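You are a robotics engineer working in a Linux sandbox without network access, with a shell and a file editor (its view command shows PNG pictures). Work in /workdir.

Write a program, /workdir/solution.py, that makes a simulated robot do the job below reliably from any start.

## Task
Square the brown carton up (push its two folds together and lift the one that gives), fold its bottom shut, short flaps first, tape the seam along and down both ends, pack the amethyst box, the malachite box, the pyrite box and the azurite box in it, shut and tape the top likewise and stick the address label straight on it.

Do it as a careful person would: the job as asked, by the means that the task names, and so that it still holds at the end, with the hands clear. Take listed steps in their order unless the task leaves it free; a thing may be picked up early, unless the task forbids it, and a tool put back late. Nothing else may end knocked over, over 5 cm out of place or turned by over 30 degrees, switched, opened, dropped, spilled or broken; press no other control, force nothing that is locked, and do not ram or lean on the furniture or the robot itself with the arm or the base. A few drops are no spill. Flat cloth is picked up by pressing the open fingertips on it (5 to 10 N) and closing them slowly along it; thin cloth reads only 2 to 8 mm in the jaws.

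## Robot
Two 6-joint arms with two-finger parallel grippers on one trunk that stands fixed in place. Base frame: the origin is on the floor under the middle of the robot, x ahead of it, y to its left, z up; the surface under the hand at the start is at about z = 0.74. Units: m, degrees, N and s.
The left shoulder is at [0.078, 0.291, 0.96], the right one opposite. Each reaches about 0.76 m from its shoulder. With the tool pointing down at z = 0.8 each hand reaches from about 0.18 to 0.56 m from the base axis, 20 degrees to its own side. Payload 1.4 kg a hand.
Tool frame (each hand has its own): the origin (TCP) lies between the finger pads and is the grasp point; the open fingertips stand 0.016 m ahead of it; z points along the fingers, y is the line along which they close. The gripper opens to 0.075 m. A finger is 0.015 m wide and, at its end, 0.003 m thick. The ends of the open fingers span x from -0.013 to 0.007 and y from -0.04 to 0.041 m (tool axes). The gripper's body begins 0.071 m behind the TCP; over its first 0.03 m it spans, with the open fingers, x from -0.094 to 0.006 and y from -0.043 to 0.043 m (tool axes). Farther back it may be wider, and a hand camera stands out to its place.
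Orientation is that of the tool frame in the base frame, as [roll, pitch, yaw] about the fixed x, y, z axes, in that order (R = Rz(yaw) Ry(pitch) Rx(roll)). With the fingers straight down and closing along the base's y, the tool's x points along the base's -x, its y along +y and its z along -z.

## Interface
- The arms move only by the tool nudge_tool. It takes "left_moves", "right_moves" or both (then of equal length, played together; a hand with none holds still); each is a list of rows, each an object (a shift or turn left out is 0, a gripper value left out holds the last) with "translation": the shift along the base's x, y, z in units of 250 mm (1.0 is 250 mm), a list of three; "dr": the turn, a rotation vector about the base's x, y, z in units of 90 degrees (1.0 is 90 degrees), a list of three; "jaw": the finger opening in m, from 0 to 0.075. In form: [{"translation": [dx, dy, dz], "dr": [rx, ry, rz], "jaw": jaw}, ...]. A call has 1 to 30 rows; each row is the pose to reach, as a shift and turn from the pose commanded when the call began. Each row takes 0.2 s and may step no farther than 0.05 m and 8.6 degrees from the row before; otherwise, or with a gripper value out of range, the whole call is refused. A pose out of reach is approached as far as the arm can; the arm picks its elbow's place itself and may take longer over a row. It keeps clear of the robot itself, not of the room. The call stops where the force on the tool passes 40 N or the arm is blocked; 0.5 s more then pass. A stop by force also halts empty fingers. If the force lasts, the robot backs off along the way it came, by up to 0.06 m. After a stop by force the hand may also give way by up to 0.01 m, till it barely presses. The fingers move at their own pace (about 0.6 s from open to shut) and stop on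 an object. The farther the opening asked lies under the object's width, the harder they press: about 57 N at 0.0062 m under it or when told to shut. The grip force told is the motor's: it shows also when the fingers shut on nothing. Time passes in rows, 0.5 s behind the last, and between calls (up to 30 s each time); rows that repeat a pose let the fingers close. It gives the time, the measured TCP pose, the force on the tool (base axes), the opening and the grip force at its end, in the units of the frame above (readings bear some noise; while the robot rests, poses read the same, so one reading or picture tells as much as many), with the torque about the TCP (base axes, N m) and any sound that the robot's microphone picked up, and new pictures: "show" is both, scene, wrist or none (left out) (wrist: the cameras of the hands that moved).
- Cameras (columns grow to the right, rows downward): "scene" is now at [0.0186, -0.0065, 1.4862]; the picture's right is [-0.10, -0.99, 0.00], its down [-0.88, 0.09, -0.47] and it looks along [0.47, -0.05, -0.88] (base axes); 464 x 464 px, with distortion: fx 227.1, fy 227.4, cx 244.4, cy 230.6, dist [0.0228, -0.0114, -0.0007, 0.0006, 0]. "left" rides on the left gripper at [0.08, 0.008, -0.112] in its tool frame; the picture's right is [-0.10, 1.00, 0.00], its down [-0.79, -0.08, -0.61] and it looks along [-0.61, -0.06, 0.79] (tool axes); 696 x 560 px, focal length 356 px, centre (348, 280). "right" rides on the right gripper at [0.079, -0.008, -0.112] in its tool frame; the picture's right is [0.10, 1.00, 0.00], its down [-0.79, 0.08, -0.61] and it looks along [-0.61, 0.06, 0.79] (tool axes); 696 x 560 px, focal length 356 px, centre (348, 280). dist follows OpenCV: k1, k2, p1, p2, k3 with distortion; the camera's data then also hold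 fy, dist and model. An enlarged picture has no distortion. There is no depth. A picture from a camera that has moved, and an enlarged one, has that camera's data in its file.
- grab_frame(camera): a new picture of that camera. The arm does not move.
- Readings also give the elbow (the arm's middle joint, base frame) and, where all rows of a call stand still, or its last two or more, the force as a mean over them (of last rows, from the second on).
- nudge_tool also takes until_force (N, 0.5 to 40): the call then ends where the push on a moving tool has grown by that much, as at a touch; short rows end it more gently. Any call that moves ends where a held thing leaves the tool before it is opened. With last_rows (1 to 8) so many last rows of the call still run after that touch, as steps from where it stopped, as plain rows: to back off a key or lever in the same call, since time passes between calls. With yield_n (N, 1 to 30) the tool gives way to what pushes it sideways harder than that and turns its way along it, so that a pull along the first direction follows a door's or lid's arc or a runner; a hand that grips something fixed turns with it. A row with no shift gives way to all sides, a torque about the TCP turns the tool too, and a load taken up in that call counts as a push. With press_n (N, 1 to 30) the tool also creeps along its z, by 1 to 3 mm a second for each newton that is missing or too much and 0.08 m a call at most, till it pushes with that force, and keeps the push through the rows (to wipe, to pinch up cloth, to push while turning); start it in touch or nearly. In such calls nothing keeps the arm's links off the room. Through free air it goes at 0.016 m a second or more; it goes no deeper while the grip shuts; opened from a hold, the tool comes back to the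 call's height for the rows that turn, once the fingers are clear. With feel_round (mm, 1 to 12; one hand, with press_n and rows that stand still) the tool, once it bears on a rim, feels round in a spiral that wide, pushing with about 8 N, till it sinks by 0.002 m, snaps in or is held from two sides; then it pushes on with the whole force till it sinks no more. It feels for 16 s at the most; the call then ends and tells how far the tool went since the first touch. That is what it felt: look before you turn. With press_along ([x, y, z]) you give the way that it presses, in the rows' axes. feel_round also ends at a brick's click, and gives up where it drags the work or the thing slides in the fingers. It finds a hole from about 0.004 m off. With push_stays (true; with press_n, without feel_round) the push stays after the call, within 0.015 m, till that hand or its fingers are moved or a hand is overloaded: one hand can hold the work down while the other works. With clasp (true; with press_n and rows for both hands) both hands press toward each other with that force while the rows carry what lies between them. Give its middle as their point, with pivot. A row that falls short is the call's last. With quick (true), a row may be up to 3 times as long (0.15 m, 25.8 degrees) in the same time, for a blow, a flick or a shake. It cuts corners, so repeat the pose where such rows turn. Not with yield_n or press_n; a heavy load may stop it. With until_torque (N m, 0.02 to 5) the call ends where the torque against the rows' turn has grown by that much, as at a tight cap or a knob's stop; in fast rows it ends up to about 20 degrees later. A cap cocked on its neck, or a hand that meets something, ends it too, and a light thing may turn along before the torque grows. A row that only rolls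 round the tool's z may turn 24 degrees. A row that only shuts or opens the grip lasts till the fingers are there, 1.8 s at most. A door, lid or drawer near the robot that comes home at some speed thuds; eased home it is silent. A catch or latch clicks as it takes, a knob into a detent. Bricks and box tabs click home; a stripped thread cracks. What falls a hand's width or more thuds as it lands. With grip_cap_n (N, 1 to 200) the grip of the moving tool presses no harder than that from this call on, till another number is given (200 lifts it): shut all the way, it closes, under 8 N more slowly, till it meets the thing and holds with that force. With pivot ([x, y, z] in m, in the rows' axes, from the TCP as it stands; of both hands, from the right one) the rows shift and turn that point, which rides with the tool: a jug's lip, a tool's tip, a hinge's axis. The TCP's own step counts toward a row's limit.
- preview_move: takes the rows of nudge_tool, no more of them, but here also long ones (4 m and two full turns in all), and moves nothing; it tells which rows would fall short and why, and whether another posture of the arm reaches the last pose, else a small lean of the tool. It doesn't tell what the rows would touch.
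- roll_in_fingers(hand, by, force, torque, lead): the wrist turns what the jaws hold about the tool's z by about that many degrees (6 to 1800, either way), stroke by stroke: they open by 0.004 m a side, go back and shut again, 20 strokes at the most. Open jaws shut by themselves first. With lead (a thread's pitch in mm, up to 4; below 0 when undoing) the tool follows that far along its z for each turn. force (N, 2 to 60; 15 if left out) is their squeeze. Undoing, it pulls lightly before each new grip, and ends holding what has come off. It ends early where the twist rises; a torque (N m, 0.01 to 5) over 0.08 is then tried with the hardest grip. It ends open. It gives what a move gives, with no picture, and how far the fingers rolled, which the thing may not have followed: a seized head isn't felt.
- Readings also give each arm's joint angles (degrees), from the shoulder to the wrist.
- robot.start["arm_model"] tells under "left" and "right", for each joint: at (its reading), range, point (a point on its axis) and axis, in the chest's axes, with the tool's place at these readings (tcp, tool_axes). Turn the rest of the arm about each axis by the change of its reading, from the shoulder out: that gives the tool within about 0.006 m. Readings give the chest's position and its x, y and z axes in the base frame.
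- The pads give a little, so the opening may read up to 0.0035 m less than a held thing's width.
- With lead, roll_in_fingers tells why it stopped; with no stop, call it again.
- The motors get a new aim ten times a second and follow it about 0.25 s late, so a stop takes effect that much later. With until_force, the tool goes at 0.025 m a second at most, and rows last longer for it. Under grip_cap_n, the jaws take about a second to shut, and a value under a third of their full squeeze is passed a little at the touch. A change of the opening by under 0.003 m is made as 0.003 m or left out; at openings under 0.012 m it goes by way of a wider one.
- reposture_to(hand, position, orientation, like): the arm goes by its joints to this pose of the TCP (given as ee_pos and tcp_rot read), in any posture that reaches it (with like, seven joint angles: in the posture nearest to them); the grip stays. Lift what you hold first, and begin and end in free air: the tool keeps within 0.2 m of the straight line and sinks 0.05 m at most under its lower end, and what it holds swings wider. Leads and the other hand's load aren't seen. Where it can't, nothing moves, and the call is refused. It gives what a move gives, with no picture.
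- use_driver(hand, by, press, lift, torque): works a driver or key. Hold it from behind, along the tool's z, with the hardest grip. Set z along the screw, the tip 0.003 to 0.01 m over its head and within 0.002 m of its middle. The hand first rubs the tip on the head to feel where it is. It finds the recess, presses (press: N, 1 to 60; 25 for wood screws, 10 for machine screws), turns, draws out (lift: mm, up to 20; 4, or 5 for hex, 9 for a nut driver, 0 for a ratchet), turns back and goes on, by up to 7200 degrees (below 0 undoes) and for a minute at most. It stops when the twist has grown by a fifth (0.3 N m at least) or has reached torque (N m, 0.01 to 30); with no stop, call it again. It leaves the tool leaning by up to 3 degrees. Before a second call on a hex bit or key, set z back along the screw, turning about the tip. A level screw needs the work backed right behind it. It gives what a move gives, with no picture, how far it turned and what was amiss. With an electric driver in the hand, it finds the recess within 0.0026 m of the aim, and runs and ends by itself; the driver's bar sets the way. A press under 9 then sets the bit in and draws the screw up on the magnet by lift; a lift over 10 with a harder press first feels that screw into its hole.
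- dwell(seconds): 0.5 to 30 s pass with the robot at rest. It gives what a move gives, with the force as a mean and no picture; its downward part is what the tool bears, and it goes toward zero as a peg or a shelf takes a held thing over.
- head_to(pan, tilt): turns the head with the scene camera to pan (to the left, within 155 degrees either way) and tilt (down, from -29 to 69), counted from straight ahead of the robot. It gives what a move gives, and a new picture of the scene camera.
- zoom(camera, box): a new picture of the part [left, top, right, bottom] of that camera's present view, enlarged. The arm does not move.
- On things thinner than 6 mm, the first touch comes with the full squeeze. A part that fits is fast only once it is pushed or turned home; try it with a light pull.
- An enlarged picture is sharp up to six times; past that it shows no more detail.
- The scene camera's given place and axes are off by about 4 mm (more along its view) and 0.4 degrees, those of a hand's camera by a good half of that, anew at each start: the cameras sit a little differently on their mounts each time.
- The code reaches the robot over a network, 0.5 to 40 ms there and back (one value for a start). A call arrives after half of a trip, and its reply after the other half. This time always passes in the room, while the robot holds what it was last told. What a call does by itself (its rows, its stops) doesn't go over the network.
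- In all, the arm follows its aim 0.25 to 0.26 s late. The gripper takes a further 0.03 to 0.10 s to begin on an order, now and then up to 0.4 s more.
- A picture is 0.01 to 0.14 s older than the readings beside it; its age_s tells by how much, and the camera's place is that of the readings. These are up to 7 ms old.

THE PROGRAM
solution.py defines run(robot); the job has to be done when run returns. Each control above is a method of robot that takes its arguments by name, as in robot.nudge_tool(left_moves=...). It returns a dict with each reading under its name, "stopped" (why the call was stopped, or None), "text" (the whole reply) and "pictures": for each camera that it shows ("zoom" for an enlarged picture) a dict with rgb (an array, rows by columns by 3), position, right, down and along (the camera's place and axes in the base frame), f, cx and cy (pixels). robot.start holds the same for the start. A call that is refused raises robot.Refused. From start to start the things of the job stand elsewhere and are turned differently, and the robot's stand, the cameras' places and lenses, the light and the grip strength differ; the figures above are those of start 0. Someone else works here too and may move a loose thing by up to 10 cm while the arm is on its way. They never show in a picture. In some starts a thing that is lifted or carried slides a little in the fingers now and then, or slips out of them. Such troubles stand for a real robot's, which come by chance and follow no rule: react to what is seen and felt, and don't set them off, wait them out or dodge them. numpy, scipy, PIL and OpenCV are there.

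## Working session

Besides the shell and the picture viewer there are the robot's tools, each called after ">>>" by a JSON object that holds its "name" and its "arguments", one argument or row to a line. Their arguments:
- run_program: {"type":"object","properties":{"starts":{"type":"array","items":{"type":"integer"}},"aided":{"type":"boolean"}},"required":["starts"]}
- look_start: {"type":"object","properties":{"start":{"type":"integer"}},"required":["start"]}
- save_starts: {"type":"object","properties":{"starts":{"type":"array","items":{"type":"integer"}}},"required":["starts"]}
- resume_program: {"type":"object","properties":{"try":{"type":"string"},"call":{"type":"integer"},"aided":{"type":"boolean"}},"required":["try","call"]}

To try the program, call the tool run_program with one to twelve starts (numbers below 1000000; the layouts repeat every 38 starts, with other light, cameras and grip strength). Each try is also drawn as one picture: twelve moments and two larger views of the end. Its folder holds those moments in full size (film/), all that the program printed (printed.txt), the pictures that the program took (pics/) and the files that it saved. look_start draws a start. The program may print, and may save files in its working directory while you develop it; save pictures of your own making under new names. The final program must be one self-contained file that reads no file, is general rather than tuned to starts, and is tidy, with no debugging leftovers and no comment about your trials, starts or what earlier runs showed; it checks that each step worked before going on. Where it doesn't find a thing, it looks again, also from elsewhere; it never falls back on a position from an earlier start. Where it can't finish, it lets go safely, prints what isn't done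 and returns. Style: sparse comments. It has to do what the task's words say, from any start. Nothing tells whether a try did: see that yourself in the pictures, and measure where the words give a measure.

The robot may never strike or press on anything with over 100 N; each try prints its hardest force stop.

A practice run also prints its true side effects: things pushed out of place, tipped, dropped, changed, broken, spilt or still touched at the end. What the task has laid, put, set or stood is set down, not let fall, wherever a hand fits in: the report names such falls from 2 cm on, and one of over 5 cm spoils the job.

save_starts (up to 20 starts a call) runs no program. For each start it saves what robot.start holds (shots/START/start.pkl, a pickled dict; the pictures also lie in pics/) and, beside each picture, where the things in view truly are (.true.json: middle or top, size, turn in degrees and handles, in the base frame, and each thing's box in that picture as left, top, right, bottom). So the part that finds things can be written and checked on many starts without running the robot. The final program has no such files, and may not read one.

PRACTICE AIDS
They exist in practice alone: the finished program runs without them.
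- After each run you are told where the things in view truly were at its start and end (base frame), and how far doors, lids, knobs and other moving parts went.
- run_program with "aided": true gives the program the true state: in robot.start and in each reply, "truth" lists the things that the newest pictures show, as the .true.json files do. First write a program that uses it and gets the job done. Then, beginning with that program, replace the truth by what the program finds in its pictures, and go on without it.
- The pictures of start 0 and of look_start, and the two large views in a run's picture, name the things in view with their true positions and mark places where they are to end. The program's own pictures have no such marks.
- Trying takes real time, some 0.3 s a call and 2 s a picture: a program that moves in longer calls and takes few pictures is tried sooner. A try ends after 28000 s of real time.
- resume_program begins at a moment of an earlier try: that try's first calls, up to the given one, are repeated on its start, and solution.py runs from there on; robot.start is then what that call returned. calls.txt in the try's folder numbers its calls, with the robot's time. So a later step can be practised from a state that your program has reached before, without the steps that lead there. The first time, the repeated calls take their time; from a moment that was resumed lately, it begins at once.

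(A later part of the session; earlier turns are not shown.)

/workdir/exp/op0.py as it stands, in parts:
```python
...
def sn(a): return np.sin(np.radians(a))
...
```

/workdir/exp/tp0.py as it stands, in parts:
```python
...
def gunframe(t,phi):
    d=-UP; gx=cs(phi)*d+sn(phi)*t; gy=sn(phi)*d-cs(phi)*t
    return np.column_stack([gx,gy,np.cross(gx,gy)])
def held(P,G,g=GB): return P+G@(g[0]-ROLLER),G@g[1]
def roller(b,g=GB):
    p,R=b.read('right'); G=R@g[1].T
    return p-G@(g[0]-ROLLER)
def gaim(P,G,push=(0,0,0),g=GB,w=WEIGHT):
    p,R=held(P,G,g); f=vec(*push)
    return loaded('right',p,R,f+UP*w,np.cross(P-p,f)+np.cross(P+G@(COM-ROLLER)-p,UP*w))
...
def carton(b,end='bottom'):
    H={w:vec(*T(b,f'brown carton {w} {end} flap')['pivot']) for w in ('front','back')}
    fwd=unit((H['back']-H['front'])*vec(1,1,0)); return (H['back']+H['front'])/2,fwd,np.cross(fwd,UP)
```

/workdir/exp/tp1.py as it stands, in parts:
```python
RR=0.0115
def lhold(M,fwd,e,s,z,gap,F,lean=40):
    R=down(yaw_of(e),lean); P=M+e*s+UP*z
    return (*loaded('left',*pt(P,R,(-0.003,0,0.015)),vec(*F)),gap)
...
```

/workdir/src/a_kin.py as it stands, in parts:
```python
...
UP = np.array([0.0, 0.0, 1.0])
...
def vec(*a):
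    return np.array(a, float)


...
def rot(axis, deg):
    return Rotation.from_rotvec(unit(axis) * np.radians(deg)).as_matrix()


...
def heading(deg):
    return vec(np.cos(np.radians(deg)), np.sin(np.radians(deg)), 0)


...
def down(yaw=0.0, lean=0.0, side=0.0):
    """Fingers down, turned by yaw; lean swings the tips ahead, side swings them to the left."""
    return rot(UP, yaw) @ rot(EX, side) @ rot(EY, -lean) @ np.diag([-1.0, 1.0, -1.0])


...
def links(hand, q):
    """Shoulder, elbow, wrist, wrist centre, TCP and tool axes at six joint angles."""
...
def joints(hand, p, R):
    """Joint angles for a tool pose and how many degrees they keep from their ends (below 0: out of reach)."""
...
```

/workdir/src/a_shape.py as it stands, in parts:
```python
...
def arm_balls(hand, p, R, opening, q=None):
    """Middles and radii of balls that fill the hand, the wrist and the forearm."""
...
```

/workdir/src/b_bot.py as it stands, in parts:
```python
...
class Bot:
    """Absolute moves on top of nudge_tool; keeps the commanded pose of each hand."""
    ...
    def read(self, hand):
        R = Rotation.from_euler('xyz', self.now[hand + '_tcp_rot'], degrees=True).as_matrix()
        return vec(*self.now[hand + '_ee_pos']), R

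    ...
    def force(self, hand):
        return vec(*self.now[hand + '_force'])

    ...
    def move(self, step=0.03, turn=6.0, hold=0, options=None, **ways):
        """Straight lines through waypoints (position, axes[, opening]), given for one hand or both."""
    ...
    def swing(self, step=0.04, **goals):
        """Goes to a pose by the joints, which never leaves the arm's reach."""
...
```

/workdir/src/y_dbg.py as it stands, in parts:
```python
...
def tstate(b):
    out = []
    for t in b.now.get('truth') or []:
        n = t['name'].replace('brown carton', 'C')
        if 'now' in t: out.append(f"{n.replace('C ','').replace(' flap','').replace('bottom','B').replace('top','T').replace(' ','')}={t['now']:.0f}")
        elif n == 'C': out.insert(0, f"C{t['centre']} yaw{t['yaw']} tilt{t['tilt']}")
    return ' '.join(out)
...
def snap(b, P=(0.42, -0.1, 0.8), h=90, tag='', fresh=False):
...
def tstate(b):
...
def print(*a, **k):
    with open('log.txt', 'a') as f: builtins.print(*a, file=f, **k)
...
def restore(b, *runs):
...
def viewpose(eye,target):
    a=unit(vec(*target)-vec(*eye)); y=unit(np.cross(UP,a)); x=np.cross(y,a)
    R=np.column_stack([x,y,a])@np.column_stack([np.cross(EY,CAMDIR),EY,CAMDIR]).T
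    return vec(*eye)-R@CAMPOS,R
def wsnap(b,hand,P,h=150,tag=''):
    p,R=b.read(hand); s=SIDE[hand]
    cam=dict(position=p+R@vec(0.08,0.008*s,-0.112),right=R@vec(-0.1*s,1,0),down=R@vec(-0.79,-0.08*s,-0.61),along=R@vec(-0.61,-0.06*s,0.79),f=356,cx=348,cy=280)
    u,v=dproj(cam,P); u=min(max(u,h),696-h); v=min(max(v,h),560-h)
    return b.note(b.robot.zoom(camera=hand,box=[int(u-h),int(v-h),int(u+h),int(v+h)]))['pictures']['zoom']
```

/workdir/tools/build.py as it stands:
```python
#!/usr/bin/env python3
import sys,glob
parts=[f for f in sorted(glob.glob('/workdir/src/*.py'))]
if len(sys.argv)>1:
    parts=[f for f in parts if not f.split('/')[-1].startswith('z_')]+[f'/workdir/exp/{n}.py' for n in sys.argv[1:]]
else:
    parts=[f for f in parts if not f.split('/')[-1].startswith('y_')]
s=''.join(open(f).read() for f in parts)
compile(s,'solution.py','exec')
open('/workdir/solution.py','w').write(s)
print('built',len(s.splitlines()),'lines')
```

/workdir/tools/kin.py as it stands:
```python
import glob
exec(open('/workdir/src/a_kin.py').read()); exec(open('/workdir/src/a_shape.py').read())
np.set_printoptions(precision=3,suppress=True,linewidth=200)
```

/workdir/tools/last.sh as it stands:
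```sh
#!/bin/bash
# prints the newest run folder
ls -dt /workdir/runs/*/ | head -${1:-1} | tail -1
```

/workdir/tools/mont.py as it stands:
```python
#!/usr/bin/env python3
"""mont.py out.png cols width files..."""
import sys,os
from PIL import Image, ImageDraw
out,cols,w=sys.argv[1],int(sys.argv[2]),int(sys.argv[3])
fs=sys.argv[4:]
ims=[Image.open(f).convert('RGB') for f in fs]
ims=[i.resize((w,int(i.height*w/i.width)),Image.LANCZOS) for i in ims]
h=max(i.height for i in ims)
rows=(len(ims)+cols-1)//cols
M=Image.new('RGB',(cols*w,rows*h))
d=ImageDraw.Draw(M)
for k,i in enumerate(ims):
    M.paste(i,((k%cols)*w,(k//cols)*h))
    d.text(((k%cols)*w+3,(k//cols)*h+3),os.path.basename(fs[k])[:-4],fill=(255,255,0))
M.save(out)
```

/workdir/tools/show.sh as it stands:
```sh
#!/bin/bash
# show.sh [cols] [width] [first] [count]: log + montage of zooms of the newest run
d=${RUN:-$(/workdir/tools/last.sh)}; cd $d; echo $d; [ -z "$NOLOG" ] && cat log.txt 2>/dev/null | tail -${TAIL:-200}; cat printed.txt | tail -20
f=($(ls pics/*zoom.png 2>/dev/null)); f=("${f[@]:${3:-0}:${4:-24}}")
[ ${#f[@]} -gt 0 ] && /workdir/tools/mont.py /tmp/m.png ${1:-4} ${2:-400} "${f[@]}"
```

>>> {"name": "resume_program", "arguments": {
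  "try": "038_start4",
  "call": 138,
  "aided": true
}}

```text
start 4: the program ran to its end; ended at 181 s after 28 calls; force stops 0; side effects: swap carton back bottom is still touched; swap carton front bottom is still touched; swap gun is still touched; picture: runs/039_start4/film.png
truly, at the start (base frame, m): brown carton middle [0.43, -0.035, 0.742], turned -90.0 degrees; amethyst box middle [0.335, 0.172, 0.757], turned -85.0 degrees; brown carton inside top [0.387, -0.035, 0.813], turned -90.0 degrees; malachite box middle [0.328, 0.37, 0.757], turned -53.0 degrees; pyrite box middle [0.577, 0.111, 0.757], turned 16.0 degrees; azurite box middle [0.462, 0.319, 0.757], turned -9.0 degrees; address label middle [0.56, 0.22, 0.815], turned -90.0 degrees; brown carton left bottom flap middle [0.35, 0.0, 0.748], turned to 0.0 degrees (shut 90.0, open 0.0); brown carton front bottom flap middle [0.346, -0.035, 0.742], turned to 0.0 degrees (shut 90.0, open 0.0); brown carton left wall middle [0.429, 0.0, 0.748], turned to 2.0 degrees (shut 90.0, open 0.0); brown carton back bottom flap middle [0.346, -0.175, 0.751], turned to 0.0 degrees (shut 90.0, open 0.0); brown carton back wall middle [0.43, -0.175, 0.751], turned to 178.0 degrees (shut 90.0, open 0.0); brown carton left top flap middle [0.509, 0.0, 0.748], turned to 0.0 degrees (shut 90.0, open 0.0); brown carton front top flap middle [0.513, -0.035, 0.742], turned to 0.0 degrees (shut 90.0, open 0.0); label feeder middle [0.586, 0.22, 0.777], turned -90.0 degrees; brown carton back top flap middle [0.513, -0.175, 0.751], turned to 0.0 degrees (shut 90.0, open 0.0)
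truly, at the end (base frame, m): brown carton middle [0.344, -0.162, 0.859], turned -92.0 degrees; amethyst box middle [0.335, 0.172, 0.757], turned -85.0 degrees; brown carton inside top [0.416, -0.164, 0.901], turned -92.0 degrees; malachite box middle [0.328, 0.37, 0.757], turned -53.0 degrees; pyrite box middle [0.577, 0.111, 0.757], turned 16.0 degrees; address label middle [0.56, 0.22, 0.815], turned -90.0 degrees; brown carton front bottom flap middle [0.38, -0.163, 0.907], turned to 90.4 degrees (shut 90.0, open 0.0); brown carton back bottom flap middle [0.452, -0.166, 0.907], turned to 90.4 degrees (shut 90.0, open 0.0); brown carton left bottom flap middle [0.418, -0.094, 0.903], turned to 90.8 degrees (shut 90.0, open 0.0); red tape gun middle [0.415, -0.237, 1.068], turned -80.0 degrees; brown carton right bottom flap middle [0.413, -0.236, 0.903], turned to 90.7 degrees (shut 90.0, open 0.0); brown carton back wall middle [0.487, -0.168, 0.859], turned to 90.5 degrees (shut 90.0, open 0.0); brown carton left wall middle [0.42, -0.058, 0.859], turned to 89.5 degrees (shut 90.0, open 0.0); brown carton right wall middle [0.412, -0.272, 0.859], turned to 89.5 degrees (shut 90.0, open 0.0); brown carton front top flap middle [0.344, -0.162, 0.775], turned to 0.6 degrees (shut 90.0, open 0.0); brown carton back top flap middle [0.486, -0.168, 0.775], turned to 2.1 degrees (shut 90.0, open 0.0)
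truly, parts that move: brown carton left bottom flap turns from 90 (shut) to 0 (open) degrees: 0 at the start, 0 to 97.9 on the way, 90.8 at the end; brown carton front bottom flap turns from 90 (shut) to 0 (open) degrees: 0 at the start, -1.5 to 90.4 on the way, 90.4 at the end; brown carton left wall turns from 90 (shut) to 0 (open) degrees: 2 at the start, 2 to 92.6 on the way, 89.5 at the end; brown carton back bottom flap turns from 90 (shut) to 0 (open) degrees: 0 at the start, -1.5 to 90.4 on the way, 90.4 at the end; brown carton back wall turns from 90 (shut) to 0 (open) degrees: 178 at the start, 87.4 to 178 on the way, 90.5 at the end; brown carton left top flap turns from 90 (shut) to 0 (open) degrees: 0 at the start, 0 to 0.7 on the way, 0.7 at the end; brown carton front top flap turns from 90 (shut) to 0 (open) degrees: 0 at the start, 0 to 3.9 on the way, 0.6 at the end; brown carton back top flap turns from 90 (shut) to 0 (open) degrees: 0 at the start, -0.2 to 2.1 on the way, 2.1 at the end
```

```bash
cd /workdir && tools/show.sh 4 464 -4
```

```text
/workdir/runs/039_start4/
[ 0.4145 -0.165   0.907 ] [ 0.9991 -0.0419  0.    ]
[ready] roller [ 408. -314.  866.] F [ 2. -1. -2.] ([0.403, -0.378, 0.995], 87.0, 90) C[0.343, -0.162, 0.859] y-92 t90 W 90/90/90 B(l/r/f/b) 91/89/43/46 T(l/r/f/ 
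   !! reach left -4 [ 46.  60.  14.  76.  62. -39.]
   !! reach left -3 [ 46.  60.  20.  70.  62. -39.]
   !! reach left -3 [ 46.  60.  20.  70.  62. -39.]
   !! reach left 0 [ 46.  57.  28.  66.  62. -39.]
0.046 0 [-0.  8. 49.] C[0.343, -0.162, 0.859] y-92 t90 W 90/90/90 B(l/r/f/b) 91/89/50/47 T(l/r/f/b) ?/?/?/1
0.036 6 [-5. 10. 30.] C[0.343, -0.162, 0.859] y-92 t90 W 90/90/90 B(l/r/f/b) 91/89/63/68 T(l/r/f/b) ?/?/1/?
0.024 11 [-4. 11. 15.] C[0.343, -0.162, 0.859] y-92 t90 W 90/90/90 B(l/r/f/b) 91/89/82/84 T(l/r/f/b) ?/?/1/?
0.012 13 [-4. 12.  7.] C[0.343, -0.162, 0.859] y-92 t90 W 90/90/90 B(l/r/f/b) 91/90/90/90 T(l/r/f/b) ?/?/1/?
0.004 15 [-6. 11.  6.] C[0.344, -0.162, 0.859] y-92 t90 W 90/90/90 B(l/r/f/b) 91/90/90/90 T(l/r/f/b) ?/?/1/?
0.002 17 [-6. 12.  5.] C[0.344, -0.162, 0.859] y-92 t90 W 90/90/90 B(l/r/f/b) 91/90/90/90 T(l/r/f/b) ?/?/1/?
[held] t=168.0 |l tip[408 -154 911] e[28 -54 97] a19 F[-1 1 19] w38 |r tip[421 -366 1058] e[-10 2 -43] a8 F[1 -0 -4] w22 
      C[0.344, -0.162, 0.859] y-92 t90 W 90/90/90 B(l/r/f/b) 91/90/90/90 T(l/r/f/b) ?/?/1/?
[ 0.4155 -0.165   0.907 ] [ 0.9991 -0.0419  0.    ]
 0.1305 -0.04 5 (0, 0) -> roller [130.   3. -40.] F [ 2. -1. -3.] left [-7. 12.  5.] C[0.344, -0.162, 0.859] y-92 t90 W 90/90/90 B(l/r/f/b) 91/90/90/90 T(l/r/f/
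 0.1205 -0.04 5 (-2, 0) -> roller [115.   1. -39.] F [ 1. -2. -4.] left [-8. 10.  6.] C[0.344, -0.162, 0.859] y-92 t90 W 90/90/90 B(l/r/f/b) 91/90/90/90 T(l/r/f/
 0.1205 -0.04 5 (-6, 0) -> roller [112.   1. -39.] F [-1. -6. -4.] left [-8.  8.  7.] C[0.344, -0.162, 0.859] y-92 t90 W 90/90/90 B(l/r/f/b) 91/90/90/90 T(l/r/f/
[wall] t=172.0 |l tip[407 -158 913] e[27 -23 90] a13 F[2 4 20] w38 |r tip[423 -334 1059] e[-7 -32 -37] a11 F[-1 -6 -4] w22 
      C[0.344, -0.162, 0.859] y-92 t90 W 90/90/90 B(l/r/f/b) 91/90/90/90 T(l/r/f/b) ?/?/1/?
 0.1205 -0.02 5 (-6, 1) -> roller [111.   2. -19.] F [ 1. -6. -3.] left [-8.  8.  7.] C[0.344, -0.162, 0.859] y-92 t90 W 90/90/90 B(l/r/f/b) 91/90/90/90 T(l/r/f/
 0.1205 0.0 5 (-6, 2) -> roller [65.  4. 24.] F [-2.  0. -7.] left [-8.  8.  7.] C[0.344, -0.162, 0.859] y-92 t90 W 90/90/90 B(l/r/f/b) 91/91/90/90 T(l/r/f/
[up] t=175.0 |l tip[407 -158 913] e[27 -23 89] a13 F[-0 6 19] w38 |r tip[425 -306 1116] e[-4 -6 -39] a7 F[-2 0 -7] w22 
      C[0.344, -0.162, 0.859] y-92 t90 W 90/90/90 B(l/r/f/b) 91/91/90/90 T(l/r/f/b) ?/?/1/?
 0.11705 0.01205 0 (-5, -3) -> roller [58. -4. 21.] F [-1. -1. -1.] left [-8.  8.  6.] C[0.344, -0.162, 0.859] y-92 t90 W 90/90/90 B(l/r/f/b) 91/91/90/90 T(l/r/f/
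 0.109 0.0155 -5 (-2, -7) -> roller [68.  0. 19.] F [0. 0. 4.] left [-7.  9.  6.] C[0.344, -0.162, 0.859] y-92 t90 W 90/90/90 B(l/r/f/b) 91/91/90/90 T(l/r/f/
 0.08 0.0155 -10 (-2, -8) -> roller [59.  4. 18.] F [ 0. -2.  4.] left [-7. 10.  6.] C[0.344, -0.162, 0.859] y-92 t90 W 90/90/90 B(l/r/f/b) 91/91/90/90 T(l/r/f/
 0.05 0.0155 -10 (-2, -8) -> roller [34.  6. 18.] F [-1. -1.  4.] left [-7. 10.  6.] C[0.344, -0.162, 0.859] y-92 t90 W 90/90/90 B(l/r/f/b) 91/91/90/90 T(l/r/f/
[top] t=180.9 |l tip[408 -156 912] e[27 -44 95] a18 F[0 3 20] w38 |r tip[430 -209 1124] e[4 -5 24] a6 F[-1 -1 4] w22 
      C[0.344, -0.162, 0.859] y-92 t90 W 90/90/90 B(l/r/f/b) 91/91/90/90 T(l/r/f/b) ?/?/1/?
[('red tape gun', {'name': 'red tape gun', 'centre': [0.415, -0.237, 1.068], 'size': [0.307, 0.125, 0.058], 'yaw': -80.0, 'tilt': 92, 'foot_top_z': [0.906, 1.23], 'handles': [[0.413, -0.205, 1.158]]})]
```

View /tmp/m.png

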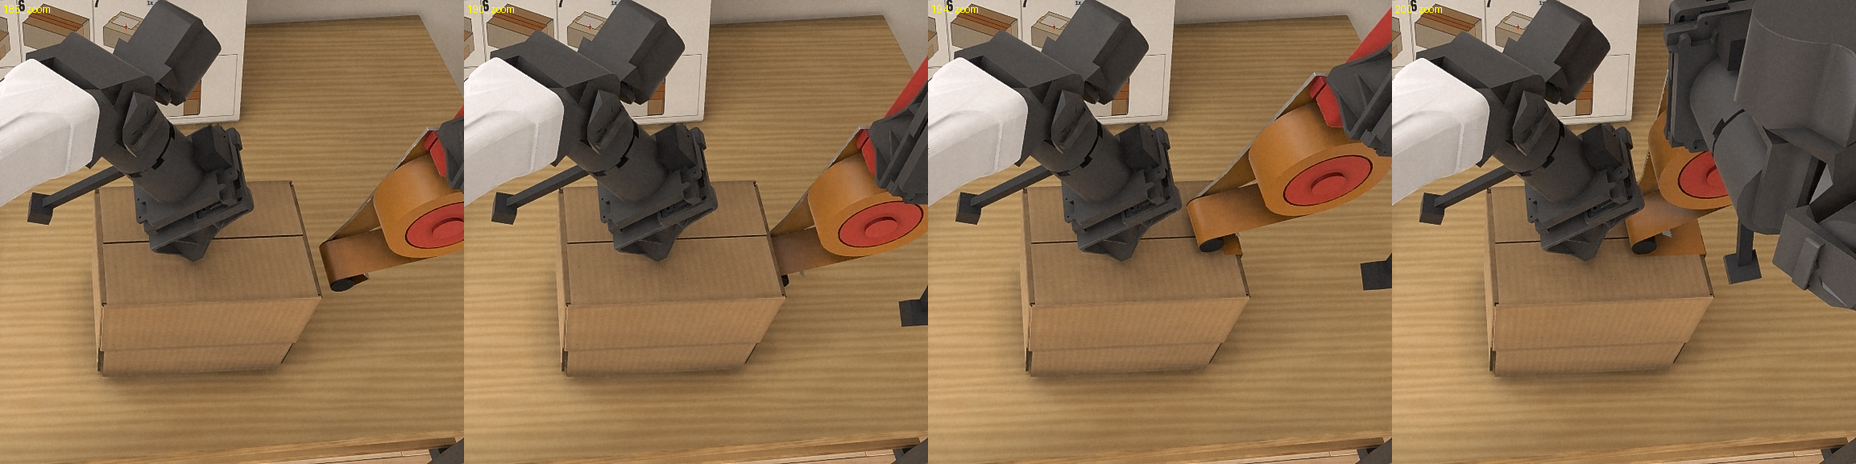

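```bash
cd /workdir && python3 -c "
from PIL import Image
import glob
f=sorted(glob.glob('runs/039_start4/pics/*zoom.png'))[-2:]
ims=[Image.open(x).crop((190,140,370,320)).resize((720,720),Image.LANCZOS) for x in f]
o=Image.new('RGB',(1440,720)); [o.paste(i,(720*k,0)) for k,i in enumerate(ims)]; o.save('/tmp/m.png')"; tail -22 runs/039_start4/calls.txt | tr '\n' ';'
```

```text
145 162.5 s nudge_tool;146 164.4 s nudge_tool;147 165.8 s nudge_tool;148 167.1 s nudge_tool;149 168.0 s nudge_tool;150 168.1 s grab_frame;151 168.1 s zoom;152 169.3 s nudge_tool;153 170.4 s nudge_tool;154 172.0 s nudge_tool;155 172.0 s grab_frame;156 172.1 s zoom;157 173.4 s nudge_tool;158 175.0 s nudge_tool;159 175.0 s grab_frame;160 175.1 s zoom;161 176.4 s nudge_tool;162 177.8 s nudge_tool;163 179.6 s nudge_tool;164 180.9 s nudge_tool;165 180.9 s grab_frame;166 181.0 s zoom;
```

View /tmp/m.png

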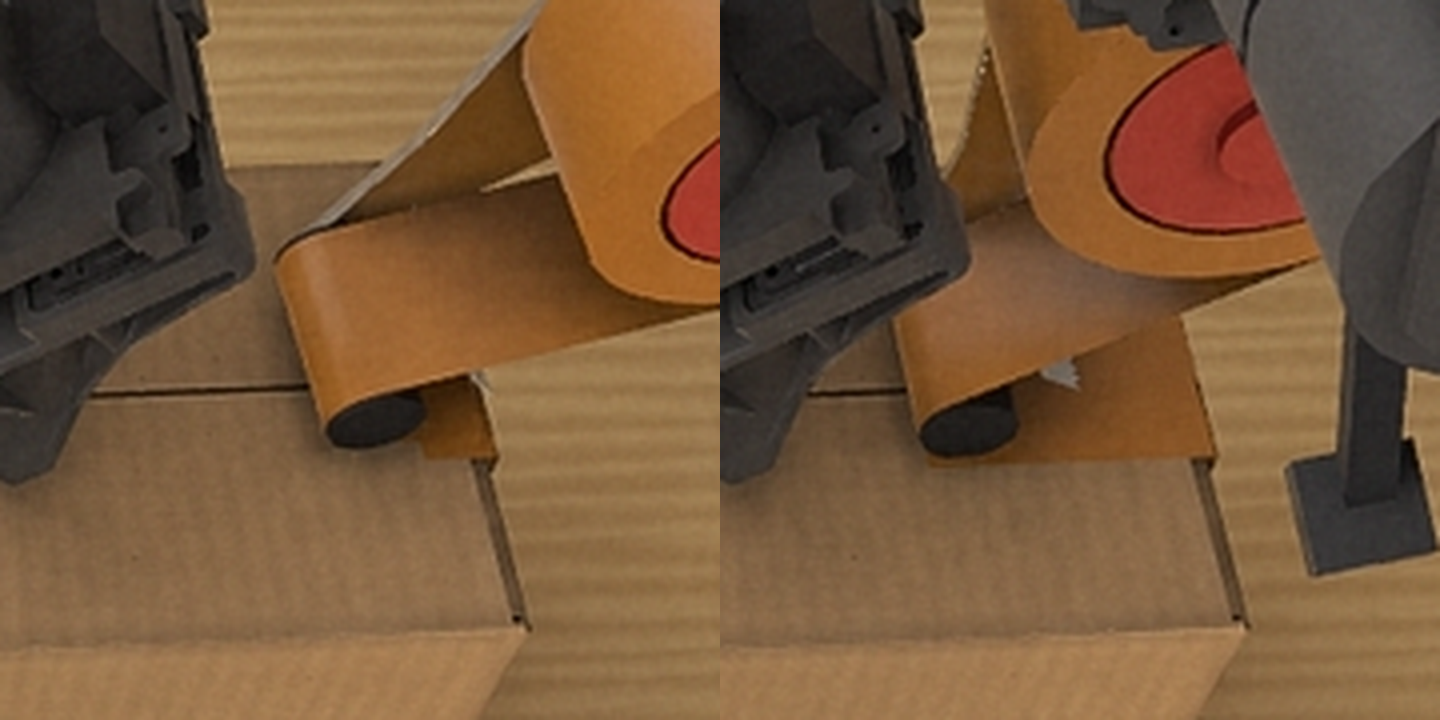

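```bash
cd /workdir && cat > exp/tp3.py <<'E'

def run(robot):
    b=Bot(robot); restore(b,'038_start4','039_start4'); C=(0.42,-0.14,0.9)
    M,fwd,e=carton(b); print(M,fwd); t=-e
    for z,f in ((0.004,8),(0.01,0),(0.04,0)):
        b.move(left=[lhold(M,fwd,e,-0.01,z,0.036,-UP*f)],step=0.015); print(z,f,tstate(b)[:85])
    b.swing(left=(vec(0.36,0.3,1.0),down(-10,20)))
    snap(b,C,70,'free',True)
    def go(s,z,phi,push,n=1,tag=''):
        P=M+e*s+UP*z; F=e*push[0]+UP*push[1]
        b.move(right=[gaim(P,gunframe(t,phi),F)],step=0.008)
        d=roller(b)-M; print(tag,round(s,3),round(z,3),phi,push,'-> roller',np.round([d@e*1000,d@fwd*1000,d[2]*1000]),'F',np.round(b.force('right')),tstate(b)[:78],b.now.get('sound') or '')
    w=0.109+RR; top=0.004+RR
    for s,phi in ((0.02,-15),(-0.02,-25),(-0.06,-40),(-0.09,-55),(-0.10,-60)): go(s,top,phi,(0,-6))
    snap(b,C,70,'end',True)
    for s,z,p in ((-0.109,top,(0,-3)),(-0.118,0.012,(0,-1)),(-w,0.0,(0,0)),(-w,-0.02,(0.5,0)),(-w,-0.04,(1,0))): go(s,z,-60,p)
    snap(b,C,70,'down',True)
    for phi in (-50,-40,-30,-20): go(-w-0.026*max(0,sn(phi+42)),-0.04,phi,(1,0))
    snap(b,C,70,'cut',True)
    go(-w-0.05,-0.04,-20,(0,0)); snap(b,C,70,'off',True)
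    go(-w-0.05,0.08,-20,(0,0)); go(0.25,0.1,0,(0,0))
    b.swing(left=viewpose((0.38,0.17,0.98),(0.41,-0.05,0.88))); wsnap(b,'left',M-e*0.11,150); snap(b,C,70,'done',True)
E
cat > /tmp/c.py <<'E'
exec(open('/workdir/tools/kin.py').read())
HANDS=('left','right')
for n in ('op0','tp0','tp1'): exec(open(f'/workdir/exp/{n}.py').read())
s=open('/workdir/src/y_dbg.py').read(); exec(s[s.index('CAMPOS='):s.index('def wsnap')])
M=vec(0.413,-0.164,0.908); fwd=heading(-2); e=np.cross(fwd,UP); t=-e
L=(vec(0.36,0.3,1.0),down(-10,20)); print(joints('left',*L)); V=viewpose((0.38,0.17,0.98),(0.41,-0.05,0.88)); print(V[0],joints('left',*V))
for s,z,phi in ((0.02,0.015,-15),(-0.06,0.015,-40),(-0.1,0.015,-60),(-0.12,-0.04,-60),(-0.13,-0.04,-20),(-0.17,-0.04,-20),(-0.17,0.08,-20),(0.25,0.1,0)):
    g=gaim(M+e*s+UP*z,gunframe(t,phi)); gn=held(M+e*s+UP*z,gunframe(t,phi))
    (m1,r1),(m2,r2)=arm_balls('left',*L,0.036),arm_balls('right',*gn,0.022)
    d=(np.linalg.norm(m1[:,None]-m2[None],axis=2)-r1[:,None]-r2[None]).min()
    q,room=joints('right',*g); print(s,z,phi,np.round(q),round(room),round(d,3),links('right',q)[2])
E
python3 /tmp/c.py; tools/build.py op0 tp0 tp1 tp3
```

```text
(array([ -0.541,  -2.567, 102.403,  60.475,  86.413,  -9.919]), np.float64(27.524658238049085))
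[0.397 0.048 0.919] (array([ 32.75 ,  22.721,  91.851,  46.312,  69.032, -45.915]), np.float64(41.68840444236912))
0.02 0.015 -15 [ 39. -20. 120.  -0. 134.  -6.] 44 0.349 [ 0.201 -0.188  1.226]
-0.06 0.015 -40 [ 60.  14.  94.   3. 159. -20.] 19 0.15 [ 0.231 -0.01   1.197]
-0.1 0.015 -60 [ 65.  39.  71.   4. 169. -37.] 9 0.042 [0.242 0.098 1.136]
-0.12 -0.04 -60 [ 66.  47.  70.  -1. 170. -36.] 8 0.028 [0.244 0.12  1.084]
-0.13 -0.04 -20 [ 58.  11. 101.  -3. 154.   0.] 24 0.172 [ 0.229 -0.027  1.18 ]
-0.17 -0.04 -20 [ 61.  19.  91.   3. 157.   3.] 21 0.131 [0.233 0.012 1.184]
-0.17 0.08 -20 [ 61.  22.  59.  32. 157.   3.] 21 0.134 [0.231 0.007 1.304]
0.25 0.1 0 [-37. -21. 100.  17.  55.  -9.] 53 0.543 [ 0.185 -0.394  1.31 ]
built 453 lines
```

>>> {"name": "resume_program", "arguments": {
  "try": "039_start4",
  "call": 166,
  "aided": true
}}

```text
start 4: the program ran to its end; ended at 232 s after 37 calls; force stops 0; side effects: swap gun is still touched; picture: runs/040_start4/film.png
truly, at the start (base frame, m): brown carton middle [0.43, -0.035, 0.742], turned -90.0 degrees; amethyst box middle [0.335, 0.172, 0.757], turned -85.0 degrees; brown carton inside top [0.387, -0.035, 0.813], turned -90.0 degrees; malachite box middle [0.328, 0.37, 0.757], turned -53.0 degrees; pyrite box middle [0.577, 0.111, 0.757], turned 16.0 degrees; azurite box middle [0.462, 0.319, 0.757], turned -9.0 degrees; address label middle [0.56, 0.22, 0.815], turned -90.0 degrees; brown carton left bottom flap middle [0.35, 0.0, 0.748], turned to 0.0 degrees (shut 90.0, open 0.0); brown carton front bottom flap middle [0.346, -0.035, 0.742], turned to 0.0 degrees (shut 90.0, open 0.0); brown carton left wall middle [0.429, 0.0, 0.748], turned to 2.0 degrees (shut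 90.0, open 0.0); brown carton back bottom flap middle [0.346, -0.175, 0.751], turned to 0.0 degrees (shut 90.0, open 0.0); brown carton back wall middle [0.43, -0.175, 0.751], turned to 178.0 degrees (shut 90.0, open 0.0); brown carton left top flap middle [0.509, 0.0, 0.748], turned to 0.0 degrees (shut 90.0, open 0.0); brown carton front top flap middle [0.513, -0.035, 0.742], turned to 0.0 degrees (shut 90.0, open 0.0); label feeder middle [0.586, 0.22, 0.777], turned -90.0 degrees; brown carton back top flap middle [0.513, -0.175, 0.751], turned to 0.0 degrees (shut 90.0, open 0.0)
truly, at the end (base frame, m): brown carton middle [0.342, -0.183, 0.859], turned -92.0 degrees; amethyst box middle [0.335, 0.172, 0.757], turned -85.0 degrees; brown carton inside top [0.414, -0.185, 0.901], turned -92.0 degrees; malachite box middle [0.328, 0.37, 0.757], turned -53.0 degrees; pyrite box middle [0.577, 0.111, 0.757], turned 16.0 degrees; azurite box middle [0.462, 0.319, 0.757], turned -9.0 degrees; address label middle [0.56, 0.22, 0.815], turned -90.0 degrees; red tape gun middle [0.4, -0.465, 1.138], turned 57.0 degrees; brown carton left wall middle [0.417, -0.078, 0.859], turned to 89.5 degrees (shut 90.0, open 0.0); brown carton left bottom flap middle [0.416, -0.114, 0.903], turned to 90.7 degrees (shut 90.0, open 0.0); brown carton left top flap middle [0.417, -0.079, 0.779], turned to 0.7 degrees (shut 90.0, open 0.0); brown carton front bottom flap middle [0.378, -0.184, 0.907], turned to 90.4 degrees (shut 90.0, open 0.0); brown carton back bottom flap middle [0.45, -0.187, 0.907], turned to 90.3 degrees (shut 90.0, open 0.0); brown carton back wall middle [0.486, -0.188, 0.859], turned to 90.5 degrees (shut 90.0, open 0.0); brown carton front top flap middle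 [0.343, -0.183, 0.775], turned to 0.7 degrees (shut 90.0, open 0.0); label feeder middle [0.586, 0.22, 0.777], turned -90.0 degrees
truly, parts that move: brown carton left bottom flap turns from 90 (shut) to 0 (open) degrees: 0 at the start, 0 to 90.8 on the way, 90.7 at the end; brown carton front bottom flap turns from 90 (shut) to 0 (open) degrees: 0 at the start, 0 to 90.4 on the way, 90.4 at the end; brown carton left wall turns from 90 (shut) to 0 (open) degrees: 2 at the start, 2 to 89.5 on the way, 89.5 at the end; brown carton back bottom flap turns from 90 (shut) to 0 (open) degrees: 0 at the start, 0 to 90.4 on the way, 90.3 at the end; brown carton back wall turns from 90 (shut) to 0 (open) degrees: 178 at the start, 90.5 to 178 on the way, 90.5 at the end; brown carton left top flap turns from 90 (shut) to 0 (open) degrees: 0 at the start, 0 to 0.7 on the way, 0.7 at the end; brown carton front top flap turns from 90 (shut) to 0 (open) degrees: 0 at the start, 0 to 1 on the way, 0.7 at the end; brown carton back top flap turns from 90 (shut) to 0 (open) degrees: 0 at the start, 0 to 1.4 on the way, 1.4 at the end
```

```bash
cd /workdir && tools/show.sh 4 464 -7
```

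```text
/workdir/runs/040_start4/
[ 0.4155 -0.165   0.907 ] [ 0.9991 -0.0419  0.    ]
0.004 8 C[0.344, -0.162, 0.859] y-92 t90 W 90/90/90 B(l/r/f/b) 91/91/90/90 T(l/r/f/b) 1/?/1/?
0.01 0 C[0.344, -0.162, 0.859] y-92 t90 W 90/90/90 B(l/r/f/b) 91/91/90/90 T(l/r/f/b) 1/?/0/?
0.04 0 C[0.344, -0.162, 0.859] y-92 t90 W 90/90/90 B(l/r/f/b) 91/91/90/90 T(l/r/f/b) 1/?/0/?
[free] t=188.2 |l tip[368 294 983] e[-0 -4 -3] a1 F[3 -1 1] w38 |r tip[430 -209 1125] e[4 -5 24] a7 F[-0 -2 4] w22 
      C[0.344, -0.162, 0.859] y-92 t90 W 90/90/90 B(l/r/f/b) 91/91/90/90 T(l/r/f/b) ?/?/?/?
 0.02 0.015 -15 (0, -6) -> roller [22.  4. 17.] F [-0. -3.  1.] C[0.344, -0.162, 0.859] y-92 t90 W 90/90/90 B(l/r/f/b) 91/91/90/90 T(l/r/f/b)  
 -0.02 0.015 -25 (0, -6) -> roller [-10.  -0.  14.] F [-0. -2.  2.] C[0.344, -0.162, 0.859] y-92 t90 W 90/90/90 B(l/r/f/b) 91/91/90/90 T(l/r/f/b)  
 -0.06 0.015 -40 (0, -6) -> roller [-54.  -3.  11.] F [-1. -5. -1.] C[0.344, -0.162, 0.859] y-92 t90 W 90/?/90 B(l/r/f/b) 91/91/90/90 T(l/r/f/b) 1 
 -0.09 0.015 -55 (0, -6) -> roller [-87.  -2.   8.] F [-1. -4.  1.] C[0.344, -0.162, 0.859] y-92 t90 W 90/?/90 B(l/r/f/b) 91/91/90/90 T(l/r/f/b) 1 
 -0.1 0.015 -60 (0, -6) -> roller [-97.  -1.   8.] F [-2. -4.  1.] C[0.344, -0.162, 0.859] y-92 t90 W 90/?/90 B(l/r/f/b) 91/91/90/90 T(l/r/f/b) 1 
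[end] t=199.2 |l tip[366 294 983] e[-2 -4 -3] a1 F[1 -2 0] w38 |r tip[441 84 1044] e[-4 -11 -5] a6 F[-2 -4 1] w22 
      C[0.344, -0.162, 0.859] y-92 t90 W 90/?/90 B(l/r/f/b) 91/91/90/90 T(l/r/f/b) 1/?/1/?
 -0.109 0.015 -60 (0, -3) -> roller [-106.   -1.    9.] F [-0. -2. -2.] C[0.344, -0.162, 0.859] y-92 t90 W 90/?/90 B(l/r/f/b) 91/91/90/90 T(l/r/f/b) 1 
 -0.118 0.012 -60 (0, -1) -> roller [-120.   -0.    4.] F [-2. -7. -4.] C[0.344, -0.162, 0.859] y-92 t90 W 90/?/90 B(l/r/f/b) 91/91/90/90 T(l/r/f/b) 1 
 -0.12 0.0 -60 (0, 0) -> roller [-120.   -1.    3.] F [ 2.  7. -2.] C[0.343, -0.163, 0.859] y-92 t90 W 90/90/90 B(l/r/f/b) 91/91/90/90 T(l/r/f/b)  
 -0.12 -0.02 -60 (0.5, 0) -> roller [-116.   -2.  -19.] F [ 0.  1. -4.] C[0.343, -0.173, 0.859] y-92 t90 W 90/90/90 B(l/r/f/b) 91/91/90/90 T(l/r/f/b)  
 -0.12 -0.04 -60 (1, 0) -> roller [-114.   -2.  -37.] F [-0.  2. -3.] C[0.343, -0.174, 0.859] y-92 t90 W 90/90/90 B(l/r/f/b) 91/91/90/90 T(l/r/f/b)  
[down] t=204.5 |l tip[366 294 982] e[-2 -4 -3] a1 F[1 -1 1] w38 |r tip[441 102 997] e[-0 6 -18] a4 F[-0 2 -3] w22 
      C[0.343, -0.174, 0.859] y-92 t90 W 90/90/90 B(l/r/f/b) 91/91/90/90 T(l/r/f/b) 1/?/1/?
 -0.12 -0.04 -50 (1, 0) -> roller [-109.   -3.  -41.] F [ 0.  3. -5.] C[0.342, -0.181, 0.859] y-91 t90 W 90/90/90 B(l/r/f/b) 91/90/90/90 T(l/r/f/b)  
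 -0.121 -0.04 -40 (1, 0) -> roller [-110.   -1.  -41.] F [ 2.  5. -4.] C[0.342, -0.182, 0.859] y-91 t90 W 90/90/90 B(l/r/f/b) 91/90/90/90 T(l/r/f/b)  
 -0.126 -0.04 -30 (1, 0) -> roller [-114.   -1.  -42.] F [ 2.  4. -3.] C[0.342, -0.183, 0.859] y-92 t90 W 90/90/90 B(l/r/f/b) 91/90/90/90 T(l/r/f/b)  
 -0.13 -0.04 -20 (1, 0) -> roller [-119.   -1.  -44.] F [ 2.  3. -4.] C[0.342, -0.183, 0.859] y-92 t90 W 90/90/90 B(l/r/f/b) 91/90/90/90 T(l/r/f/b)  
[cut] t=210.4 |l tip[366 294 982] e[-2 -4 -3] a1 F[1 -0 0] w38 |r tip[436 -6 1058] e[-4 5 -25] a2 F[2 3 -4] w22 
      C[0.342, -0.183, 0.859] y-92 t90 W 90/?/90 B(l/r/f/b) 91/90/90/90 T(l/r/f/b) 1/?/1/?
 -0.17 -0.04 -20 (0, 0) -> roller [-171.    1.  -42.] F [-1. -3. -5.] C[0.342, -0.183, 0.859] y-92 t90 W 90/?/90 B(l/r/f/b) 91/90/90/90 T(l/r/f/b) 1 
[off] t=212.2 |l tip[366 294 982] e[-2 -4 -3] a1 F[1 0 -1] w38 |r tip[439 38 1062] e[-3 1 -26] a3 F[-1 -3 -5] w22 
      C[0.342, -0.183, 0.859] y-92 t90 W 90/?/90 B(l/r/f/b) 91/90/90/90 T(l/r/f/b) 1/?/1/?
 -0.17 0.08 -20 (0, 0) -> roller [-173.    1.   79.] F [ 0. -2. -6.] C[0.342, -0.183, 0.859] y-92 t90 W 90/?/90 B(l/r/f/b) 91/90/90/90 T(l/r/f/b) 1 
 0.25 0.1 0 (0, 0) -> roller [250.  -0.  95.] F [-1.  1. -4.] C[0.342, -0.183, 0.859] y-92 t90 W 90/90/90 B(l/r/f/b) 91/90/90/90 T(l/r/f/b)  
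[done] t=232.1 |l tip[394 35 905] e[-4 -2 -1] a0 F[-2 2 -3] w38 |r tip[416 -451 1199] e[-5 -1 -41] a8 F[1 1 -5] w22 
      C[0.342, -0.183, 0.859] y-92 t90 W 90/?/90 B(l/r/f/b) 91/?/90/90 T(l/r/f/b) 1/?/1/?
```

View /tmp/m.png

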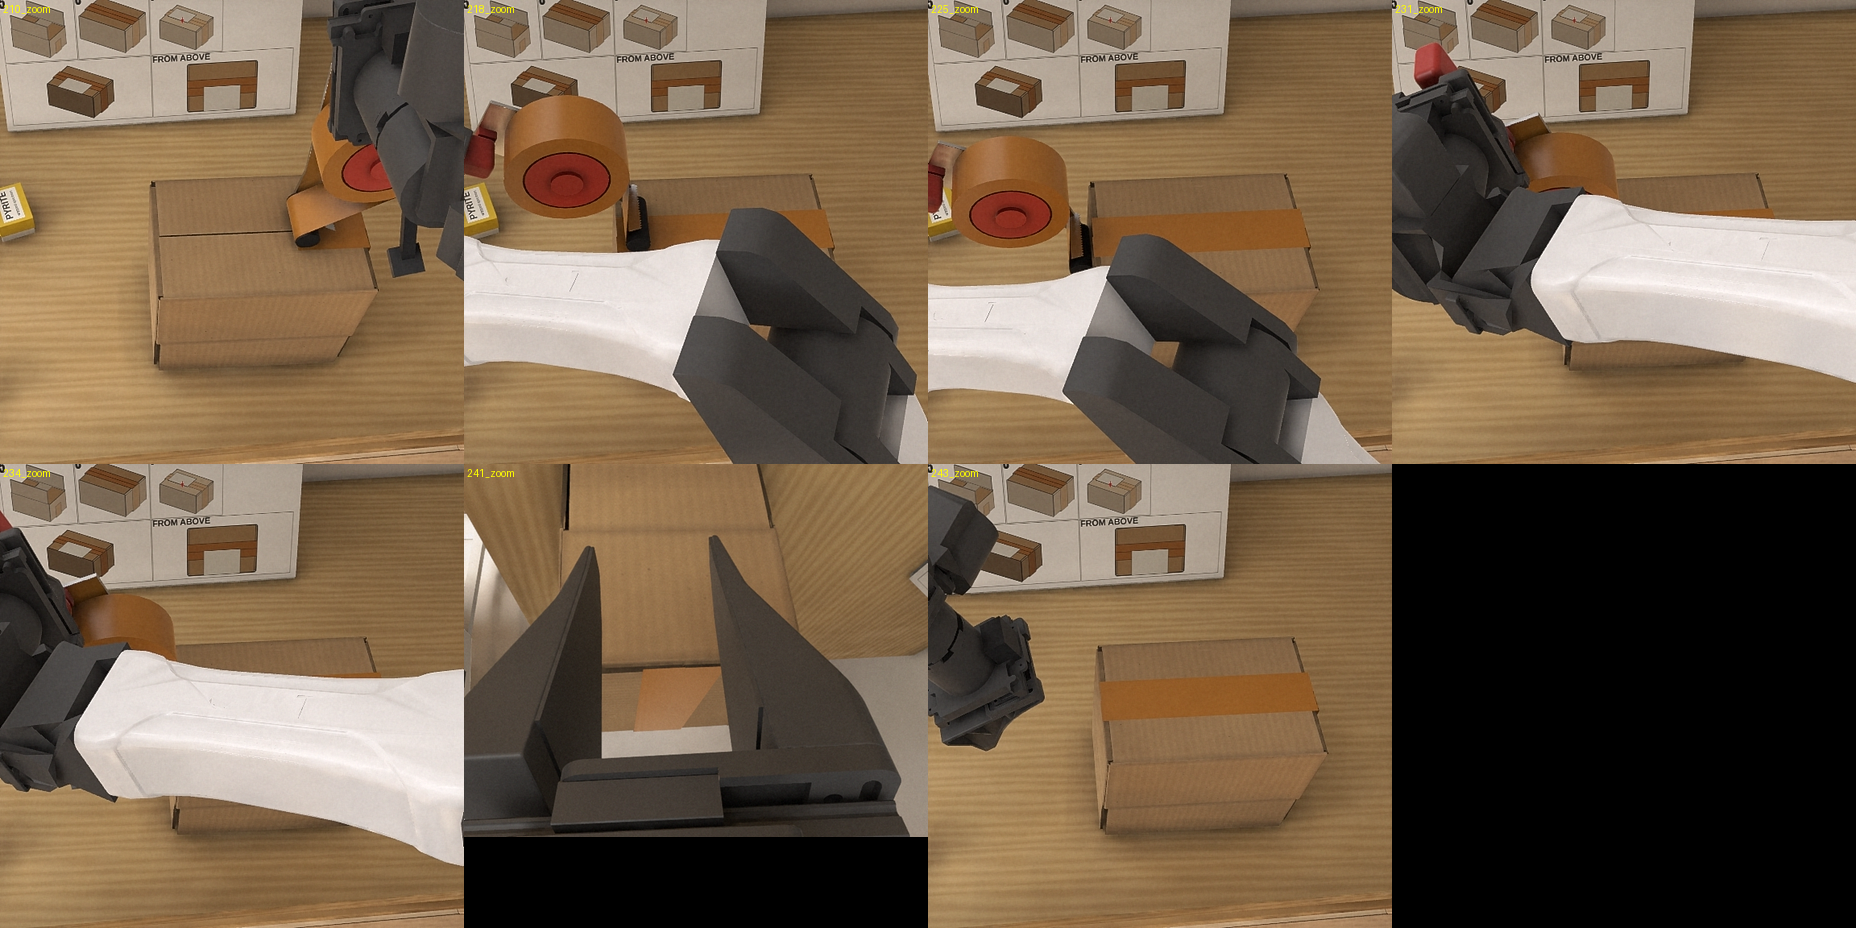

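```bash
cd /workdir && python3 -c "
from PIL import Image
import glob
d='runs/040_start4/pics/'
ims=[Image.open(d+'218_zoom.png').crop((100,150,240,290)),Image.open(d+'225_zoom.png').crop((100,160,240,300)),Image.open(d+'243_zoom.png').crop((130,160,270,300)),Image.open(d+'243_zoom.png').crop((300,160,440,300))]
o=Image.new('RGB',(1680,420)); [o.paste(i.resize((420,420),Image.LANCZOS),(420*k,0)) for k,i in enumerate(ims)]; o.save('/tmp/m.png')"; tail -38 runs/040_start4/calls.txt | tr '\n' ';'; ls runs/040_start4/pics | tail -30 | tr '\n' ' '
```

```text
166 181.0 s zoom;167 182.4 s nudge_tool;168 183.9 s nudge_tool;169 184.9 s nudge_tool;170 188.2 s nudge_tool;171 188.3 s grab_frame;172 188.3 s zoom;173 189.9 s nudge_tool;174 192.4 s nudge_tool;175 195.4 s nudge_tool;176 197.9 s nudge_tool;177 199.2 s nudge_tool;178 199.3 s grab_frame;179 199.3 s zoom;180 200.3 s nudge_tool;181 201.2 s nudge_tool;182 202.2 s nudge_tool;183 203.3 s nudge_tool;184 204.5 s nudge_tool;185 204.5 s grab_frame;186 204.6 s zoom;187 206.1 s nudge_tool;188 207.7 s nudge_tool;189 209.1 s nudge_tool;190 210.4 s nudge_tool;191 210.4 s grab_frame;192 210.5 s zoom;193 212.2 s nudge_tool;194 212.3 s grab_frame;195 212.3 s zoom;196 215.9 s nudge_tool;197 222.5 s nudge_tool;198 229.0 s nudge_tool;199 229.8 s nudge_tool;200 232.1 s nudge_tool;201 232.2 s zoom;202 232.2 s grab_frame;203 232.2 s zoom;203_zoom.json 203_zoom.png 209_scene.json 209_scene.png 210_zoom.json 210_zoom.png 217_scene.json 217_scene.png 218_zoom.json 218_zoom.png 224_scene.json 224_scene.png 225_zoom.json 225_zoom.png 230_scene.json 230_scene.png 231_zoom.json 231_zoom.png 233_scene.json 233_scene.png 234_zoom.json 234_zoom.png 241_zoom.json 241_zoom.png 242_scene.json 242_scene.png 243_zoom.json 243_zoom.png 
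```

View /tmp/m.png

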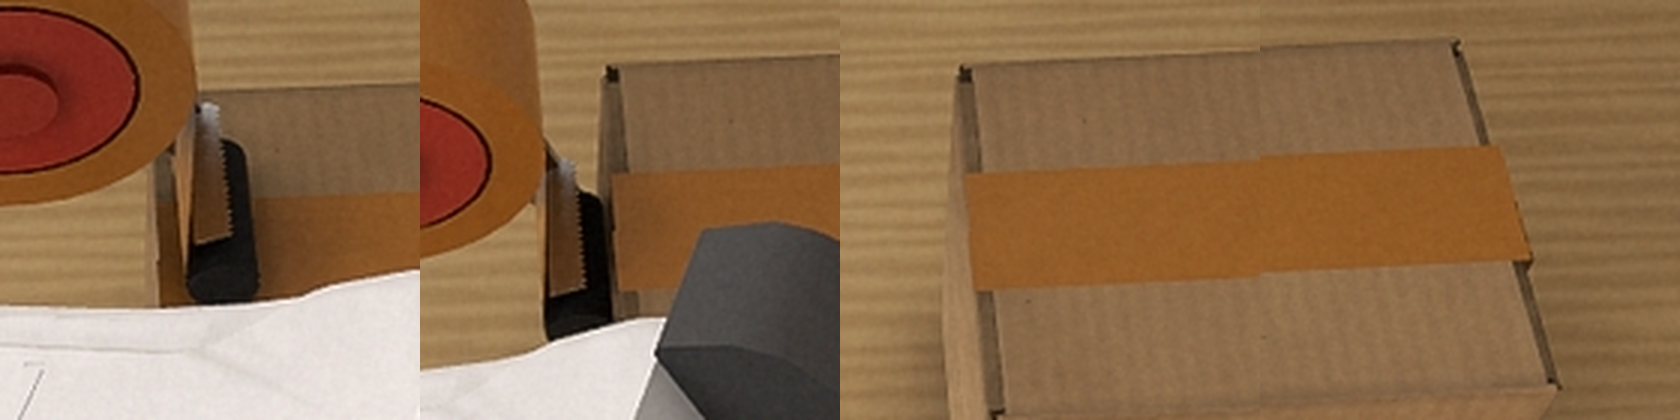

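```bash
cd /workdir && cat > /tmp/c.py <<'E'
exec(open('/workdir/tools/kin.py').read())
HANDS=('left','right')
for n in ('op0','tp0'): exec(open(f'/workdir/exp/{n}.py').read())
import itertools
def ok(P,t,phi,g):
    p,R=held(P,gunframe(t,phi),g); q,room=joints('right',p,R)
    sh,el,w,c=links('right',q)[:4]
    if room>0:
        for x in (w,c):
            if abs(x[1])<0.25: room=min(room,(x[0]-0.14)*500)
        room=min(room,(np.linalg.norm(c-sh)-0.13)*500,(w[2]-0.8)*500)
    return room
res={}
for name,lean in [('B',l) for l in (-20,-5,12,30)]+[('A',l) for l in (-10,15,35)]:
    g=(vec(-0.055,-0.017,0),down(0,lean)@rot(UP,180)) if name=='B' else (vec(-0.06,-0.017,0),down(0,lean))
    for ty in range(105,211,15):
        t=heading(ty); best=(-99,)
        for mx,my in itertools.product(np.arange(0.36,0.57,0.03),np.arange(-0.2,0.01,0.05)):
            r=99
            for z in (0.907,0.843):
                M=vec(mx,my,z)
                r=min(r,max(ok(M-t*0.12-UP*0.03,t,f,g) for f in (-5,10,25)))
                if r<best[0]: break
                r=min(r,max(ok(M+t*0.12-UP*0.03,t,f,g) for f in (-52,-70,-90)))
                if r<best[0]: break
            if r>best[0]: best=(round(r),round(mx,2),round(my,2))
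        res[name,lean,ty]=best
    print(name,lean,[(ty,*map(float,res[name,lean,ty])) for ty in range(105,211,15)])
E
time python3 /tmp/c.py
```

```text
B -20 [(105, -2.0, 0.54, -0.0), (120, 4.0, 0.54, -0.0), (135, 5.0, 0.54, -0.0), (150, -10.0, 0.54, -0.0), (165, -23.0, 0.54, -0.0), (180, -51.0, 0.51, -0.0), (195, -99.0), (210, -99.0)]
B -5 [(105, 25.0, 0.54, -0.05), (120, 30.0, 0.54, -0.0), (135, 20.0, 0.54, -0.0), (150, 10.0, 0.54, -0.0), (165, 2.0, 0.54, -0.0), (180, -9.0, 0.48, -0.0), (195, -46.0, 0.39, -0.0), (210, -99.0)]
B 12 [(105, 38.0, 0.54, -0.2), (120, 40.0, 0.54, -0.05), (135, 22.0, 0.54, -0.0), (150, 11.0, 0.54, -0.0), (165, -2.0, 0.51, -0.0), (180, -1.0, 0.36, -0.0), (195, -20.0, 0.36, -0.05), (210, -75.0, 0.36, -0.15)]
B 30 [(105, 28.0, 0.54, -0.2), (120, 37.0, 0.54, -0.2), (135, 20.0, 0.54, -0.1), (150, -6.0, 0.51, -0.05), (165, -7.0, 0.36, -0.15), (180, 0.0, 0.36, -0.15), (195, -29.0, 0.36, -0.1), (210, -64.0, 0.36, -0.2)]
A -10 [(105, -29.0, 0.39, -0.2), (120, -26.0, 0.45, -0.2), (135, -23.0, 0.54, -0.2), (150, -22.0, 0.54, -0.1), (165, -20.0, 0.51, -0.0), (180, -30.0, 0.51, -0.0), (195, -57.0, 0.42, -0.0), (210, -99.0)]
A 15 [(105, -39.0, 0.36, -0.0), (120, -37.0, 0.36, -0.2), (135, -26.0, 0.36, -0.2), (150, -15.0, 0.45, -0.2), (165, -4.0, 0.51, -0.15), (180, -5.0, 0.45, -0.05), (195, -3.0, 0.36, -0.05), (210, -60.0, 0.36, -0.15)]
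A 35 [(105, -31.0, 0.36, -0.2), (120, -17.0, 0.36, -0.2), (135, -15.0, 0.48, -0.2), (150, -7.0, 0.48, -0.15), (165, -1.0, 0.39, -0.15), (180, -6.0, 0.36, -0.0), (195, -12.0, 0.36, -0.05), (210, -55.0, 0.36, -0.15)]
real	0m1.999s
user	0m2.026s
sys	0m0.060s
```

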